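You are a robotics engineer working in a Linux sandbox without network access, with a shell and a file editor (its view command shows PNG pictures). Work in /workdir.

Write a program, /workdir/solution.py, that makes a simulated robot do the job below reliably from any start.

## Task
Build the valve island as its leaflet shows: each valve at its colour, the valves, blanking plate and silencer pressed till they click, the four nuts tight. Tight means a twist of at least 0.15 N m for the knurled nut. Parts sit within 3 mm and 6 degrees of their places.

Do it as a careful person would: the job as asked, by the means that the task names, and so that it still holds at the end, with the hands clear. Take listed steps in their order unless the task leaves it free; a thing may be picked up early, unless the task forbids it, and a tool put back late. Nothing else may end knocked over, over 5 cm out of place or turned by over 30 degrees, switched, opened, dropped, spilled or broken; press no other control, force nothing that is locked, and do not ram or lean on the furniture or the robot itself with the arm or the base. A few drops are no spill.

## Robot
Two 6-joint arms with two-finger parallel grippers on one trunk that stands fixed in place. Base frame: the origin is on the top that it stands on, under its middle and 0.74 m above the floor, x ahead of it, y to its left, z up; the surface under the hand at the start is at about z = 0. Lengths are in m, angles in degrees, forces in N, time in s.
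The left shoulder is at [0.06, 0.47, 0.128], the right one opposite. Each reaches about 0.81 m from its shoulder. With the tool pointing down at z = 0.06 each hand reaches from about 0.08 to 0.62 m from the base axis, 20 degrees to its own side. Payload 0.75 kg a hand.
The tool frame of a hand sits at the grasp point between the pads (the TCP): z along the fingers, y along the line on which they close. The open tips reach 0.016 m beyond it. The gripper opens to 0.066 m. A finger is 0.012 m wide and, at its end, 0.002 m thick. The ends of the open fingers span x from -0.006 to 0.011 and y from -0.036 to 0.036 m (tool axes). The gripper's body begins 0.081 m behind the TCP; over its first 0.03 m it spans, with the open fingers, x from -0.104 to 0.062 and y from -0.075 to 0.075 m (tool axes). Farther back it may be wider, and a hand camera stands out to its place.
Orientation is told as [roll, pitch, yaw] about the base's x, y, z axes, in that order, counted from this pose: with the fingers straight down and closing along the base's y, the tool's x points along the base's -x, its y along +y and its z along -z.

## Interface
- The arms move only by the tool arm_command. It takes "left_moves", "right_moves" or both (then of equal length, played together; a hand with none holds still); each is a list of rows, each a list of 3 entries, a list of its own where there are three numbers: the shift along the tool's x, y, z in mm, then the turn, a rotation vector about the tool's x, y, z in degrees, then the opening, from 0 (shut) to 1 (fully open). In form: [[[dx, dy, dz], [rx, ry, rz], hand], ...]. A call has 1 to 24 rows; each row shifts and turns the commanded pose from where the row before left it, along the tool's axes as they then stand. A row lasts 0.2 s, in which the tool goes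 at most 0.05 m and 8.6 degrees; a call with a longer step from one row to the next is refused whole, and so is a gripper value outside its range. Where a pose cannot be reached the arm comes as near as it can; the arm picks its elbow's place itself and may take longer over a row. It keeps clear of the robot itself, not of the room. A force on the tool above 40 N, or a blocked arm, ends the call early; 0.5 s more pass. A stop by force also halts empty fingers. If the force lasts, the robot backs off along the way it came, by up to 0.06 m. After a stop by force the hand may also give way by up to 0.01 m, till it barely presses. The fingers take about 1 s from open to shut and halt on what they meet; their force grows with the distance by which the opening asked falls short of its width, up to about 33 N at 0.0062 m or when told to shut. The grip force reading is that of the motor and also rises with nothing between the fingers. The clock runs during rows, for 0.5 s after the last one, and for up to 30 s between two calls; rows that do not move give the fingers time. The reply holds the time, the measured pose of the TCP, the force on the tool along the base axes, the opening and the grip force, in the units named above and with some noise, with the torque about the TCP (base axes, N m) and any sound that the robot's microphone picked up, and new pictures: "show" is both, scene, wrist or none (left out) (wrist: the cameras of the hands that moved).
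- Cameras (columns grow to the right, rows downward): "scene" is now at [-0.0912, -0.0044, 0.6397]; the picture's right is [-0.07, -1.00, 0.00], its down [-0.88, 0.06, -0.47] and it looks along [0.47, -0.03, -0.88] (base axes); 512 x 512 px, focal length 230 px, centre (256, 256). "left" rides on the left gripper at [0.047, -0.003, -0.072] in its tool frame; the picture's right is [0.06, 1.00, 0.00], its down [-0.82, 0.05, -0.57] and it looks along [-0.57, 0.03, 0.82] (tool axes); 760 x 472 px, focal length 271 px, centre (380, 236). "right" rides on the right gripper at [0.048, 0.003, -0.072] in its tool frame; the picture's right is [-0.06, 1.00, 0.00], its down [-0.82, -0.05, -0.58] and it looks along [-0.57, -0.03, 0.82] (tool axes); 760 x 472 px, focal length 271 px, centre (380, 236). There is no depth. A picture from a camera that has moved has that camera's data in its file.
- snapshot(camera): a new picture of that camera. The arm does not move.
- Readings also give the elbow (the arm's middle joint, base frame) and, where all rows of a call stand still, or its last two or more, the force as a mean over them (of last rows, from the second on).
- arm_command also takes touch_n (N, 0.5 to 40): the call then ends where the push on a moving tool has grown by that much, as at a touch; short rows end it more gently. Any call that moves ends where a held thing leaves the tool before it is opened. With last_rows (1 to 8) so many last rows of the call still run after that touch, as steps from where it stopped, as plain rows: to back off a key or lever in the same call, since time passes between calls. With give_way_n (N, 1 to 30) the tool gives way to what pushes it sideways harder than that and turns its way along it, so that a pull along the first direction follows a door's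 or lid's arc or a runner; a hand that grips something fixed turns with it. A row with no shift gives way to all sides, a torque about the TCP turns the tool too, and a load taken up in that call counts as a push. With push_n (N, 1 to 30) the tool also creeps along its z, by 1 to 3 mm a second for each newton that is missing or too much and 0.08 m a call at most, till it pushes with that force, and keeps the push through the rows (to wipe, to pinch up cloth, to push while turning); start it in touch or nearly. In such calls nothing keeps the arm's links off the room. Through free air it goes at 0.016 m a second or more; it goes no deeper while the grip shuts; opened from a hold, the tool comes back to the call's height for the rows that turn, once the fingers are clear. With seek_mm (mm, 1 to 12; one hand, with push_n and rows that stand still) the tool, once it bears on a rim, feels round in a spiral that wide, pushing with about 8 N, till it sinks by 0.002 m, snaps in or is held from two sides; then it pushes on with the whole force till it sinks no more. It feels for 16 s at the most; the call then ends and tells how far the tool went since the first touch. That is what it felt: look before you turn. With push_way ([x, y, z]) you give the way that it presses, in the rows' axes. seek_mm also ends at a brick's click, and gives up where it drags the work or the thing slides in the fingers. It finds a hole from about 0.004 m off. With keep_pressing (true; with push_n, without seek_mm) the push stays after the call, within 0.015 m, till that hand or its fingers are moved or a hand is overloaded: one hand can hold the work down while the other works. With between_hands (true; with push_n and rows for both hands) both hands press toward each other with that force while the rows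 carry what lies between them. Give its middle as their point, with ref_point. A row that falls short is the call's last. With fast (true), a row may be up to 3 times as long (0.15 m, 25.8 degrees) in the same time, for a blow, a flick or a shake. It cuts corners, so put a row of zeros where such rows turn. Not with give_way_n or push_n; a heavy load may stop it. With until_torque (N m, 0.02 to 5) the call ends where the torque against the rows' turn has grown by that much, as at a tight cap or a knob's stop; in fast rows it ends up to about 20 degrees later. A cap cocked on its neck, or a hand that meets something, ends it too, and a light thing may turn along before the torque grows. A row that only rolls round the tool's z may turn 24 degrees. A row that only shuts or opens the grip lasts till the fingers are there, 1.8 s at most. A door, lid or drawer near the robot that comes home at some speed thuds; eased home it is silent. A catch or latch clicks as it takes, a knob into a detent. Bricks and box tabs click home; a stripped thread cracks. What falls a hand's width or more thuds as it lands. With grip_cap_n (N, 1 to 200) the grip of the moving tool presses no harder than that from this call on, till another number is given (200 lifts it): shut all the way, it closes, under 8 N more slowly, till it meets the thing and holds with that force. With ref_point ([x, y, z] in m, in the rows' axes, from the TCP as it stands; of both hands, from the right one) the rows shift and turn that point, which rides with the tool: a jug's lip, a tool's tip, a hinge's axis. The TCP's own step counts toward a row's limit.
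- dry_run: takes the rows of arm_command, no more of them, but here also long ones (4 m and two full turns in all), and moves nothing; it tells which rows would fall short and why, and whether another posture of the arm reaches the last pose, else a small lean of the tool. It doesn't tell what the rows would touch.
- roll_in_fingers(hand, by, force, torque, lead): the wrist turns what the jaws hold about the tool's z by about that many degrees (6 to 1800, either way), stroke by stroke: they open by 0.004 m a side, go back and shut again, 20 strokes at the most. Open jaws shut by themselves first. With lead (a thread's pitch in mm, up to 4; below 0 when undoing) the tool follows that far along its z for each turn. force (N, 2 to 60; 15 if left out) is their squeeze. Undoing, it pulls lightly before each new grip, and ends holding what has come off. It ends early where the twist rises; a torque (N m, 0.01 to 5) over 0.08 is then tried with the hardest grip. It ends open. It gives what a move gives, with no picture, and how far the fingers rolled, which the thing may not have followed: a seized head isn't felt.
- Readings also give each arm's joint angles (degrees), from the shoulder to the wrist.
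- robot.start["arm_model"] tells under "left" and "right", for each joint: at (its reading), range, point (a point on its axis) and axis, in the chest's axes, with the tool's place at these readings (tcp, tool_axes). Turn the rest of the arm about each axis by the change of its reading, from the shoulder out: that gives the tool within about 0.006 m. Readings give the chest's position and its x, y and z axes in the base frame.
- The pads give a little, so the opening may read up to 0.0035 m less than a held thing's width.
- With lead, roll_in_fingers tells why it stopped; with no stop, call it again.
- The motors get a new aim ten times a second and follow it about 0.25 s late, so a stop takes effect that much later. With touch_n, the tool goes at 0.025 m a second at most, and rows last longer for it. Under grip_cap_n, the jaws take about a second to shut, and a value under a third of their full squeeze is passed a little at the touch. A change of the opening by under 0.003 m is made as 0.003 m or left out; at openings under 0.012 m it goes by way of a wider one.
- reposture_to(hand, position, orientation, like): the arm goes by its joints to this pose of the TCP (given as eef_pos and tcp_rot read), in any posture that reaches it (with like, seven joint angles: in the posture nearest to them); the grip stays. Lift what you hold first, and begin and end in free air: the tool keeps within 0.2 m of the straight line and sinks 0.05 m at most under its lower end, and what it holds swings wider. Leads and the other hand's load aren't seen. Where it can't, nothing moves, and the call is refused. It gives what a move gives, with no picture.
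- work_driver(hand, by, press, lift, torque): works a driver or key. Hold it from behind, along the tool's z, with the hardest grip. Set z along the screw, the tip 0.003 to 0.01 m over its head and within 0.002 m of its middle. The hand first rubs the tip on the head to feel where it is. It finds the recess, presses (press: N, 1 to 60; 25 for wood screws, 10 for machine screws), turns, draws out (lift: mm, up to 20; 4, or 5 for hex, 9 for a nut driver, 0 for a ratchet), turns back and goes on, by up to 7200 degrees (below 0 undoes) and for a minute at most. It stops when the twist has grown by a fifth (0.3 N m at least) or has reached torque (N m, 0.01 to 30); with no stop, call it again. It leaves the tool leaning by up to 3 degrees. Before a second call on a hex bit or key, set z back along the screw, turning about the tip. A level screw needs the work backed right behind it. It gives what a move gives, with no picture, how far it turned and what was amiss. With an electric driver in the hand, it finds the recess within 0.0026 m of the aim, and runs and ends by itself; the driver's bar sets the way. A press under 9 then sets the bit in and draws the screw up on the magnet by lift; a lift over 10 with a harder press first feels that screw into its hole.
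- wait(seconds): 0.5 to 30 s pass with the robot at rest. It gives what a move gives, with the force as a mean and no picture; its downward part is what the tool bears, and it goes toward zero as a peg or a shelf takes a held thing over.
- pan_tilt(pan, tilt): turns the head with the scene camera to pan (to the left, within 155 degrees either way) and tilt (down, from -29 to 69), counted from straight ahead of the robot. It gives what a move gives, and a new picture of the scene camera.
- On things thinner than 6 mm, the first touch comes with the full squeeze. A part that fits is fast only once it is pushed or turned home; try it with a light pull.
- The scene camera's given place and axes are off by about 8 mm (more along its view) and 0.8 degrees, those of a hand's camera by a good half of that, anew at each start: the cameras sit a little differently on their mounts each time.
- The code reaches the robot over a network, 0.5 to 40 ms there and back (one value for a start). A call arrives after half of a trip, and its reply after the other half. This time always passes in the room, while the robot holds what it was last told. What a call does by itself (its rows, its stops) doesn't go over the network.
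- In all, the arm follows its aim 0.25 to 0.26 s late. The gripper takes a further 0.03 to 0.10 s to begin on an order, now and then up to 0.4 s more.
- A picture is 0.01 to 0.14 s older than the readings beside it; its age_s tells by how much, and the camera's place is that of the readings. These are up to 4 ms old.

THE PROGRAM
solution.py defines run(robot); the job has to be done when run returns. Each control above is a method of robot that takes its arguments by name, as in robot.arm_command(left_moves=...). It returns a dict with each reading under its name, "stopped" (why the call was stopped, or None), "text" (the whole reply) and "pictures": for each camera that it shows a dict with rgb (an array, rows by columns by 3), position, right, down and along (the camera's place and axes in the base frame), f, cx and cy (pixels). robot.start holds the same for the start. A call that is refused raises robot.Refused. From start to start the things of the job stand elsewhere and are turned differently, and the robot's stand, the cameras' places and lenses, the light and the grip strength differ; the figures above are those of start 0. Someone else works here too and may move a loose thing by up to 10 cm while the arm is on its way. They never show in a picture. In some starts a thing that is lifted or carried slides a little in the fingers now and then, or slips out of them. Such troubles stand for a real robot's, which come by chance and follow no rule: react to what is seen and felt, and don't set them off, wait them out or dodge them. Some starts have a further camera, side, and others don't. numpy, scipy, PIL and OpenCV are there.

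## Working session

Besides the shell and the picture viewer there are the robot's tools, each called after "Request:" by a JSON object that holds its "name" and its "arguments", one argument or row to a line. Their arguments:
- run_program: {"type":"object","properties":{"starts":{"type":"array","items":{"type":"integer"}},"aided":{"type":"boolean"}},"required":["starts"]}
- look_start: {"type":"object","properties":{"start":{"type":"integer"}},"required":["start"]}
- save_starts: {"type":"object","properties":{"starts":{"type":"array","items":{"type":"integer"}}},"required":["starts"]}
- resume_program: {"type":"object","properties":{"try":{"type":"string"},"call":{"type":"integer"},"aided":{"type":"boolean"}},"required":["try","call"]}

Start 0 reads:
time_s: 0.0
left_eef_pos: [0.3028, 0.1825, 0.2956]
left_tcp_rot: [0.6, 0.4, -0.2]
left_ft_force: [-0.5, 0.5, -0.4]
left_moment: [0.0, 0.0, -0.02]
left_finger_gap: 0.066
left_gripper_force: 0.1
left_joint angles: [49.8, 5.6, 0.0, 70.0, 0.0, 105.2, 49.6]
left_elbow: [0.117, 0.4019, 0.4209]
right_eef_pos: [0.2856, -0.0442, 0.2464]
right_tcp_rot: [-0.9, 0.5, 0.2]
right_ft_force: [-0.1, -1.4, 0.2]
right_moment: [0.01, 0.01, 0.0]
right_finger_gap: 0.066
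right_gripper_force: 0.1
right_joint angles: [62.1, 29.0, 0.0, 44.7, 0.0, 107.4, 61.9]
right_elbow: [0.152, -0.2949, 0.362]
chest position: [-0.0001, 0.0001, 0.1282]
chest axes: [[1.0, -0.0002, 0.0], [0.0002, 1.0, 0.0], [0.0, 0.0, 1.0]]
head pan, tilt: [-3.7, 62.2]
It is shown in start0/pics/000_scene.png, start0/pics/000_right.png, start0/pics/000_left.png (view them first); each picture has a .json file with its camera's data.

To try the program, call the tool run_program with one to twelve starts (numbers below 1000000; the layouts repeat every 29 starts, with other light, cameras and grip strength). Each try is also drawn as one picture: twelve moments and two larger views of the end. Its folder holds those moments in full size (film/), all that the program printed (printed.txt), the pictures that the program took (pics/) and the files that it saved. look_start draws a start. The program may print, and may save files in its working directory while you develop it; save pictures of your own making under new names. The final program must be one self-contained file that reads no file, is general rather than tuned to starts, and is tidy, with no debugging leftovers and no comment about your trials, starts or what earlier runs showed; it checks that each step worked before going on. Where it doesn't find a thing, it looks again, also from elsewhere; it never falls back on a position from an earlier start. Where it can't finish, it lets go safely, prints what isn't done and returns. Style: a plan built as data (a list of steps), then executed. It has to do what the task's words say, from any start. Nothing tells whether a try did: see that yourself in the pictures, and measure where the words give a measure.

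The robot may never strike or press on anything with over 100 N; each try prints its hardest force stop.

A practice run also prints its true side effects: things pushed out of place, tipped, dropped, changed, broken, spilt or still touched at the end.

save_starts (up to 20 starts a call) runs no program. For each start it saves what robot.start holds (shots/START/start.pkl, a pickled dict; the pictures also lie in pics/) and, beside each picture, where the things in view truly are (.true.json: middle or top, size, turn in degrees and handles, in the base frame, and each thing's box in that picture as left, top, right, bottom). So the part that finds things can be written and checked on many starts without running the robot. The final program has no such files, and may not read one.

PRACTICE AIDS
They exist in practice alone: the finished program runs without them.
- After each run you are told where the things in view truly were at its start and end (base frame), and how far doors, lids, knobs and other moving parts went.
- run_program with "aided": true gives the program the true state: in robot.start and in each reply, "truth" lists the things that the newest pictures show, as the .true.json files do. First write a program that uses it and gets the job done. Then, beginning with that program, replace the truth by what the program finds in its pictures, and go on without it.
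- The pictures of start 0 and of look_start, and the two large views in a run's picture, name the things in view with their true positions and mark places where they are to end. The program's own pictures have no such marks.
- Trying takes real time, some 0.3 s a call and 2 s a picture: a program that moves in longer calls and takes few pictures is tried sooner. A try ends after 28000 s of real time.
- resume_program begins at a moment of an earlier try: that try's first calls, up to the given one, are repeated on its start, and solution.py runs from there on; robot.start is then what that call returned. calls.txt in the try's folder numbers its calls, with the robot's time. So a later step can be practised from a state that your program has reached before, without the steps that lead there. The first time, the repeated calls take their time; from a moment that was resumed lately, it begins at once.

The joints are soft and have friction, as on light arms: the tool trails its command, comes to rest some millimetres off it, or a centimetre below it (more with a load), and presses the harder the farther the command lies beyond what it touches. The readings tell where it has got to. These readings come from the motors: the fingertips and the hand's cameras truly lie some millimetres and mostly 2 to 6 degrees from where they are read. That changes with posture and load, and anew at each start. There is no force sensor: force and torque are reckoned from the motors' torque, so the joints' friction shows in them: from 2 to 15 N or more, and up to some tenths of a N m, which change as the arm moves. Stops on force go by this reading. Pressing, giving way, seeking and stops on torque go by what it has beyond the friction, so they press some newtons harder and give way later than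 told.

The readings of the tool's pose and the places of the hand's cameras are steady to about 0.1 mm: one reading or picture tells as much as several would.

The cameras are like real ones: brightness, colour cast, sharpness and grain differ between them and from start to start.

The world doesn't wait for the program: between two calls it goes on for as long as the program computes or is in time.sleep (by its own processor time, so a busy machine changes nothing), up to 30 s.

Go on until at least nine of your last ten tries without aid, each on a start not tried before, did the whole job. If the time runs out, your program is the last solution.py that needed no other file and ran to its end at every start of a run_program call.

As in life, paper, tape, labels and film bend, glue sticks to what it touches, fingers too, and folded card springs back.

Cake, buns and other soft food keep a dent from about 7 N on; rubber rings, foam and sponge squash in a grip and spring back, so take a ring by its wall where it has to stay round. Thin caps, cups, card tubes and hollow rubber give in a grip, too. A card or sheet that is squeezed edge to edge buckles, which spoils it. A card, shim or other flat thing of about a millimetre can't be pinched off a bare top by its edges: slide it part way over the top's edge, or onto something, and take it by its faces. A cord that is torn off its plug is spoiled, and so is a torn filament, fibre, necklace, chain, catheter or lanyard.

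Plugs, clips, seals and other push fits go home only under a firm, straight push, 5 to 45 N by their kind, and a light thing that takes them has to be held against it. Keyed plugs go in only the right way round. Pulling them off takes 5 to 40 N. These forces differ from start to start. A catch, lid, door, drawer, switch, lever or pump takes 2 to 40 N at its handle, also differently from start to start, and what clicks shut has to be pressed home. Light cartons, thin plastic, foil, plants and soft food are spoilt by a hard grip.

```bash
cd /workdir; ls -laR . | head -50; cat start0/pics/*.json; nproc; python3 -c "import cv2, scipy, numpy; print(cv2.__version__, scipy.__version__, numpy.__version__)"
```

```text
.:
total 16
drwxr-xr-x  4 agent agent 4096 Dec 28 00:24 .
drwxr-xr-x 22 root  root  4096 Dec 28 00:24 ..
drwxr-xr-x  2 agent agent 4096 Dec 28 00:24 pics
drwxr-xr-x  3 agent agent 4096 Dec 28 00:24 start0

./pics:
total 8
drwxr-xr-x 2 agent agent 4096 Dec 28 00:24 .
drwxr-xr-x 4 agent agent 4096 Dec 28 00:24 ..

./start0:
total 12
drwxr-xr-x 3 agent agent 4096 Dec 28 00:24 .
drwxr-xr-x 4 agent agent 4096 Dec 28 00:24 ..
drwxr-xr-x 2 agent agent 4096 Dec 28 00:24 pics

./start0/pics:
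total 1324
drwxr-xr-x 2 agent agent   4096 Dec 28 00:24 .
drwxr-xr-x 3 agent agent   4096 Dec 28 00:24 ..
-rw-r--r-- 1 agent agent    197 Jan  1  1970 000_left.json
-rw-r--r-- 1 agent agent 510727 Jan  1  1970 000_left.png
-rw-r--r-- 1 agent agent    199 Jan  1  1970 000_right.json
-rw-r--r-- 1 agent agent 435247 Jan  1  1970 000_right.png
-rw-r--r-- 1 agent agent    201 Jan  1  1970 000_scene.json
-rw-r--r-- 1 agent agent 384316 Jan  1  1970 000_scene.png
{"position": [0.2561, 0.1791, 0.3673], "right": [-0.0535, 0.9985, 0.0106], "down": [0.8208, 0.0379, 0.5699], "along": [0.5686, 0.0392, -0.8216], "f": 270.8, "cx": 380.0, "cy": 236.0, "age_s": 0.09}{"position": [0.2405, -0.0407, 0.3193], "right": [0.0592, 0.9982, -0.0164], "down": [0.8207, -0.0393, 0.57], "along": [0.5683, -0.0472, -0.8215], "f": 270.8, "cx": 380.0, "cy": 236.0, "age_s": 0.089}{"position": [-0.0912, -0.0044, 0.6397], "right": [-0.0652, -0.9979, 0.0], "down": [-0.8827, 0.0576, -0.4664], "along": [0.4654, -0.0304, -0.8846], "f": 229.5, "cx": 256.0, "cy": 256.0, "age_s": 0.101}2
4.12.0 1.16.1 2.3.5
```

View /workdir/start0/pics/000_scene.png

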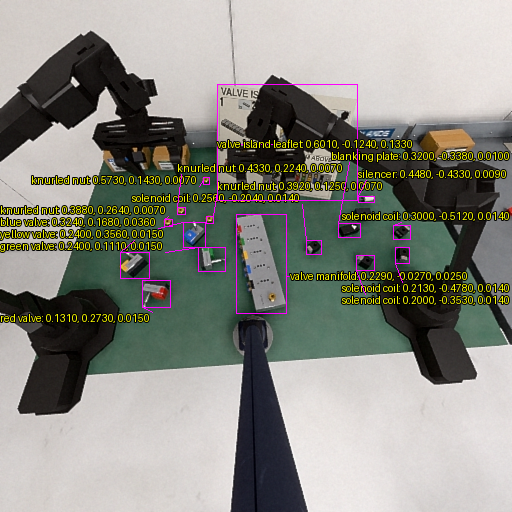

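View /workdir/start0/pics/000_right.png

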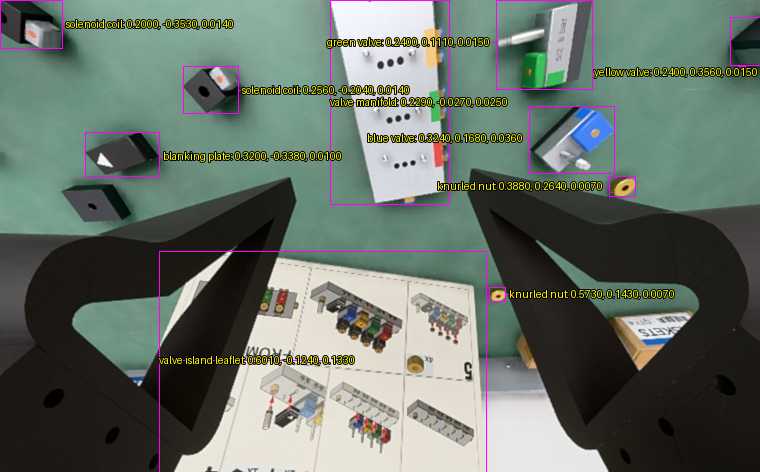

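View /workdir/start0/pics/000_left.png

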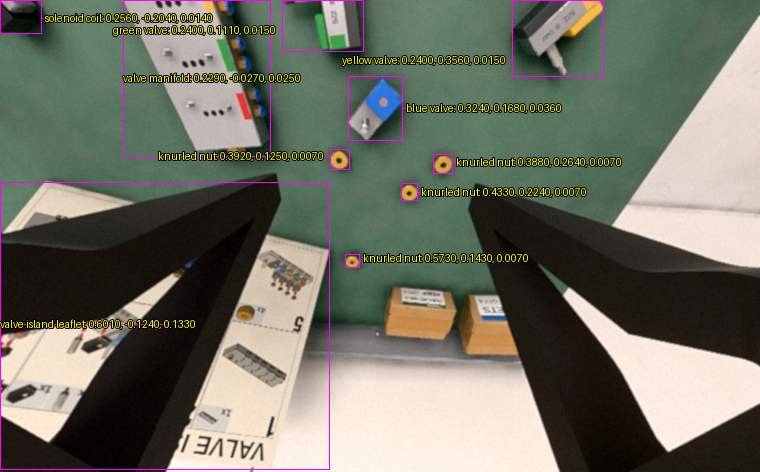

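Request:
{"name": "save_starts", "arguments": {
  "starts": [0,1,2,3,4,5,6,7,8,9,10,11,12,13,14,15,16,17,18,19]
}}

```text
shots/0: start.pkl, pics/000_scene.true.json, pics/000_right.true.json, pics/000_left.true.json
shots/1: start.pkl, pics/000_scene.true.json, pics/000_right.true.json, pics/000_left.true.json
shots/2: start.pkl, pics/000_scene.true.json, pics/000_right.true.json, pics/000_left.true.json
shots/3: start.pkl, pics/000_scene.true.json, pics/000_right.true.json, pics/000_left.true.json
shots/4: start.pkl, pics/000_scene.true.json, pics/000_right.true.json, pics/000_left.true.json
shots/5: start.pkl, pics/000_scene.true.json, pics/000_right.true.json, pics/000_left.true.json
shots/6: start.pkl, pics/000_scene.true.json, pics/000_right.true.json, pics/000_left.true.json
shots/7: start.pkl, pics/000_scene.true.json, pics/000_right.true.json, pics/000_left.true.json
shots/8: start.pkl, pics/000_scene.true.json, pics/000_right.true.json, pics/000_left.true.json
shots/9: start.pkl, pics/000_scene.true.json, pics/000_right.true.json, pics/000_left.true.json
shots/10: start.pkl, pics/000_scene.true.json, pics/000_right.true.json, pics/000_left.true.json
shots/11: start.pkl, pics/000_scene.true.json, pics/000_right.true.json, pics/000_left.true.json
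shots/12: start.pkl, pics/000_scene.true.json, pics/000_right.true.json, pics/000_left.true.json
shots/13: start.pkl, pics/000_scene.true.json, pics/000_right.true.json, pics/000_left.true.json
shots/14: start.pkl, pics/000_scene.true.json, pics/000_right.true.json, pics/000_left.true.json
shots/15: start.pkl, pics/000_scene.true.json, pics/000_right.true.json, pics/000_left.true.json
shots/16: start.pkl, pics/000_scene.true.json, pics/000_right.true.json, pics/000_left.true.json
shots/17: start.pkl, pics/000_scene.true.json, pics/000_right.true.json, pics/000_left.true.json
shots/18: start.pkl, pics/000_scene.true.json, pics/000_right.true.json, pics/000_left.true.json
shots/19: start.pkl, pics/000_scene.true.json, pics/000_right.true.json, pics/000_left.true.json
```

Request:
{"name": "save_starts", "arguments": {
  "starts": [20,21,22,23,24,25,26,27,28]
}}

```text
shots/20: start.pkl, pics/000_scene.true.json, pics/000_right.true.json, pics/000_left.true.json
shots/21: start.pkl, pics/000_scene.true.json, pics/000_right.true.json, pics/000_left.true.json
shots/22: start.pkl, pics/000_scene.true.json, pics/000_right.true.json, pics/000_left.true.json
shots/23: start.pkl, pics/000_scene.true.json, pics/000_right.true.json, pics/000_left.true.json
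shots/24: start.pkl, pics/000_scene.true.json, pics/000_right.true.json, pics/000_left.true.json
shots/25: start.pkl, pics/000_scene.true.json, pics/000_right.true.json, pics/000_left.true.json
shots/26: start.pkl, pics/000_scene.true.json, pics/000_right.true.json, pics/000_left.true.json
shots/27: start.pkl, pics/000_scene.true.json, pics/000_right.true.json, pics/000_left.true.json
shots/28: start.pkl, pics/000_scene.true.json, pics/000_right.true.json, pics/000_left.true.json
```

```bash
cd /workdir; ls shots/0 shots/0/pics; cat shots/0/pics/000_scene.true.json; echo; python3 -c "
import pickle
d=pickle.load(open('shots/0/start.pkl','rb'))
for k,v in d.items():
    if k=='pictures':
        for c,p in v.items(): print(c,{a:(b if a!='rgb' else b.shape) for a,b in p.items()})
    else: print(k,repr(v))
"
```

```text
shots/0:
pics
start.pkl

shots/0/pics:
000_left.json
000_left.png
000_left.true.json
000_right.json
000_right.png
000_right.true.json
000_scene.json
000_scene.png
000_scene.true.json
{"time_s": 0.0, "things": [{"name": "valve manifold", "centre": [0.229, -0.027, 0.025], "size": [0.319, 0.09, 0.05], "yaw": -172.0, "tilt": 0, "foot_top_z": [0.0, 0.05], "box": [236, 214, 286, 313]}, {"name": "solenoid coil", "centre": [0.213, -0.478, 0.014], "size": [0.028, 0.04, 0.028], "yaw": 73.0, "tilt": 0, "foot_top_z": [0.0, 0.028], "box": [395, 247, 409, 263]}, {"name": "solenoid coil", "centre": [0.3, -0.512, 0.014], "size": [0.028, 0.04, 0.028], "yaw": -150.0, "tilt": 0, "foot_top_z": [0.0, 0.028], "box": [393, 225, 410, 239]}, {"name": "solenoid coil", "centre": [0.256, -0.204, 0.014], "size": [0.028, 0.04, 0.028], "yaw": 29.0, "tilt": 0, "foot_top_z": [0.0, 0.028], "box": [306, 240, 321, 254]}, {"name": "solenoid coil", "centre": [0.2, -0.353, 0.014], "size": [0.028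, 0.04, 0.028], "yaw": -40.0, "tilt": 0, "foot_top_z": [0.0, 0.028], "box": [356, 255, 374, 270]}, {"name": "red valve", "centre": [0.131, 0.273, 0.015], "size": [0.03, 0.06, 0.072], "yaw": 29.0, "tilt": 90, "foot_top_z": [0.0, 0.03], "box": [142, 280, 170, 307]}, {"name": "knurled nut", "centre": [0.392, 0.125, 0.007], "size": [0.023, 0.023, 0.014], "yaw": -115.0, "tilt": 0, "foot_top_z": [0.0, 0.014], "box": [206, 216, 213, 223]}, {"name": "green valve", "centre": [0.24, 0.111, 0.015], "size": [0.03, 0.06, 0.072], "yaw": 142.0, "tilt": 90, "foot_top_z": [0.0, 0.03], "box": [198, 247, 225, 271]}, {"name": "knurled nut", "centre": [0.573, 0.143, 0.007], "size": [0.023, 0.023, 0.014], "yaw": -13.0, "tilt": 0, "foot_top_z": [0.0, 0.014], "box": [203, 177, 209, 184]}, {"name": "yellow valve", "centre": [0.24, 0.356, 0.015], "size": [0.03, 0.06, 0.072], "yaw": -88.0, "tilt": 90, "foot_top_z": [0.0, 0.03], "box": [120, 252, 149, 278]}, {"name": "knurled nut", "centre": [0.388, 0.264, 0.007], "size": [0.023, 0.023, 0.014], "yaw": 11.0, "tilt": 0, "foot_top_z": [0.0, 0.014], "box": [164, 219, 172, 226]}, {"name": "blue valve", "centre": [0.324, 0.168, 0.036], "size": [0.03, 0.06, 0.072], "yaw": -129.0, "tilt": 0, "foot_top_z": [0.0, 0.072], "box": [183, 222, 205, 247]}, {"name": "knurled nut", "centre": [0.433, 0.224, 0.007], "size": [0.023, 0.023, 0.014], "yaw": 160.0, "tilt": 0, "foot_top_z": [0.0, 0.014], "box": [177, 207, 185, 214]}, {"name": "silencer", "centre": [0.448, -0.433, 0.009], "size": [0.018, 0.018, 0.054], "yaw": -82.0, "tilt": 91, "foot_top_z": [0.0, 0.018], "box": [358, 196, 374, 202]}, {"name": "blanking plate", "centre": [0.32, -0.338, 0.01], "size": [0.03, 0.06, 0.02], "yaw": 14.0, "tilt": 0, "foot_top_z": [0.0, 0.02], "box": [338, 223, 360, 237]}, {"name":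 "valve island leaflet", "centre": [0.601, -0.124, 0.133], "size": [0.42, 0.193, 0.265], "yaw": -104.0, "tilt": 0, "foot_top_z": [0.0, 0.265], "box": [217, 84, 357, 200]}]}
stopped None
text 'time_s: 0.0\nleft_eef_pos: [0.3028, 0.1825, 0.2956]\nleft_tcp_rot: [0.6, 0.4, -0.2]\nleft_ft_force: [-0.5, 0.5, -0.4]\nleft_moment: [0.0, 0.0, -0.02]\nleft_finger_gap: 0.066\nleft_gripper_force: 0.1\nleft_joint angles: [49.8, 5.6, 0.0, 70.0, 0.0, 105.2, 49.6]\nleft_elbow: [0.117, 0.4019, 0.4209]\nright_eef_pos: [0.2856, -0.0442, 0.2464]\nright_tcp_rot: [-0.9, 0.5, 0.2]\nright_ft_force: [-0.1, -1.4, 0.2]\nright_moment: [0.01, 0.01, 0.0]\nright_finger_gap: 0.066\nright_gripper_force: 0.1\nright_joint angles: [62.1, 29.0, 0.0, 44.7, 0.0, 107.4, 61.9]\nright_elbow: [0.152, -0.2949, 0.362]\nchest position: [-0.0001, 0.0001, 0.1282]\nchest axes: [[1.0, -0.0002, 0.0], [0.0002, 1.0, 0.0], [0.0, 0.0, 1.0]]\nhead pan, tilt: [-3.7, 62.2]'
time_s 0.0
left_eef_pos [0.3028, 0.1825, 0.2956]
left_tcp_rot [0.6, 0.4, -0.2]
left_ft_force [-0.5, 0.5, -0.4]
left_moment [0.0, 0.0, -0.02]
left_finger_gap 0.066
left_gripper_force 0.1
left_joint angles [49.8, 5.6, 0.0, 70.0, 0.0, 105.2, 49.6]
left_elbow [0.117, 0.4019, 0.4209]
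right_eef_pos [0.2856, -0.0442, 0.2464]
right_tcp_rot [-0.9, 0.5, 0.2]
right_ft_force [-0.1, -1.4, 0.2]
right_moment [0.01, 0.01, 0.0]
right_finger_gap 0.066
right_gripper_force 0.1
right_joint angles [62.1, 29.0, 0.0, 44.7, 0.0, 107.4, 61.9]
right_elbow [0.152, -0.2949, 0.362]
chest position [-0.0001, 0.0001, 0.1282]
chest axes [[1.0, -0.0002, 0.0], [0.0002, 1.0, 0.0], [0.0, 0.0, 1.0]]
head pan, tilt [-3.7, 62.2]
scene {'position': array([-0.0912, -0.0044,  0.6397]), 'right': array([-0.0652, -0.9979,  0.    ]), 'down': array([-0.8827,  0.0576, -0.4664]), 'along': array([ 0.4654, -0.0304, -0.8846]), 'f': 229.5, 'cx': 256.0, 'cy': 256.0, 'age_s': 0.101, 'rgb': (512, 512, 3)}
right {'position': array([ 0.2405, -0.0407,  0.3193]), 'right': array([ 0.0592,  0.9982, -0.0164]), 'down': array([ 0.8207, -0.0393,  0.57  ]), 'along': array([ 0.5683, -0.0472, -0.8215]), 'f': 270.8, 'cx': 380.0, 'cy': 236.0, 'age_s': 0.089, 'rgb': (472, 760, 3)}
left {'position': array([0.2561, 0.1791, 0.3673]), 'right': array([-0.0535,  0.9985,  0.0106]), 'down': array([0.8208, 0.0379, 0.5699]), 'along': array([ 0.5686,  0.0392, -0.8216]), 'f': 270.8, 'cx': 380.0, 'cy': 236.0, 'age_s': 0.09, 'rgb': (472, 760, 3)}
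arm_model {'left': {'at': [49.83, 5.61, 0.0, 69.97, -0.02, 105.19, 49.57], 'range': [[-175.0, 175.0], [-104.0, 70.0], [0.0, 0.0], [2.0, 178.0], [-175.0, 175.0], [-105.0, 126.0], [-175.0, 175.0]], 'point': [[0.06, 0.47, -0.048], [0.06, 0.47, 0.0], [0.06, 0.47, 0.0], [0.1172, 0.4023, 0.2928], [0.2421, 0.2543, 0.3426], [0.3046, 0.1803, 0.3675], [0.3037, 0.1814, 0.2627]], 'axis': [[0.0, 0.0, -1.0], [0.7641, 0.6451, 0.0], [0.0, 0.0, 0.0], [0.7641, 0.6451, 0.0], [-0.6248, 0.7401, -0.249], [0.7641, 0.6451, 0.0003], [0.0085, -0.0105, 0.9999]], 'slides': [False, False, False, False, False, False, False], 'tcp': [0.303, 0.1824, 0.1677], 'tool_axes': [[-1.0, 0.0035, 0.0078], [0.0036, 0.9999, 0.0105], [-0.0077, 0.0105, -0.9999]]}, 'right': {'at': [62.1, 29.0, 0.0, 44.66, 0.01, 107.37, 61.87], 'range': [[-175.0, 175.0], [-104.0, 70.0], [0.0, 0.0], [2.0, 178.0], [-175.0, 175.0], [-105.0, 126.0], [-175.0, 175.0]], 'point': [[0.06, -0.47, -0.048], [0.06, -0.47, 0.0], [0.06, -0.47, 0.0], [0.1524, -0.2954, 0.2335], [0.2423, -0.1258, 0.2898], [0.2872, -0.041, 0.3179], [0.2863, -0.0427, 0.2132]], 'axis': [[0.0, 0.0, 1.0], [-0.8838, 0.468, 0.0], [0.0, 0.0, 0.0], [-0.8838, 0.468, 0.0], [0.4491, 0.8481, 0.2812], [-0.8838, 0.4679, 0.0002], [-0.0086, -0.0159, -0.9998]], 'slides': [False, False, False, False, False, False, False], 'tcp': [0.2855, -0.0442, 0.1182], 'tool_axes': [[-1.0, -0.0031, 0.0079], [-0.0032, 0.9999, -0.0158], [-0.0078, -0.0159, -0.9998]]}}
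```

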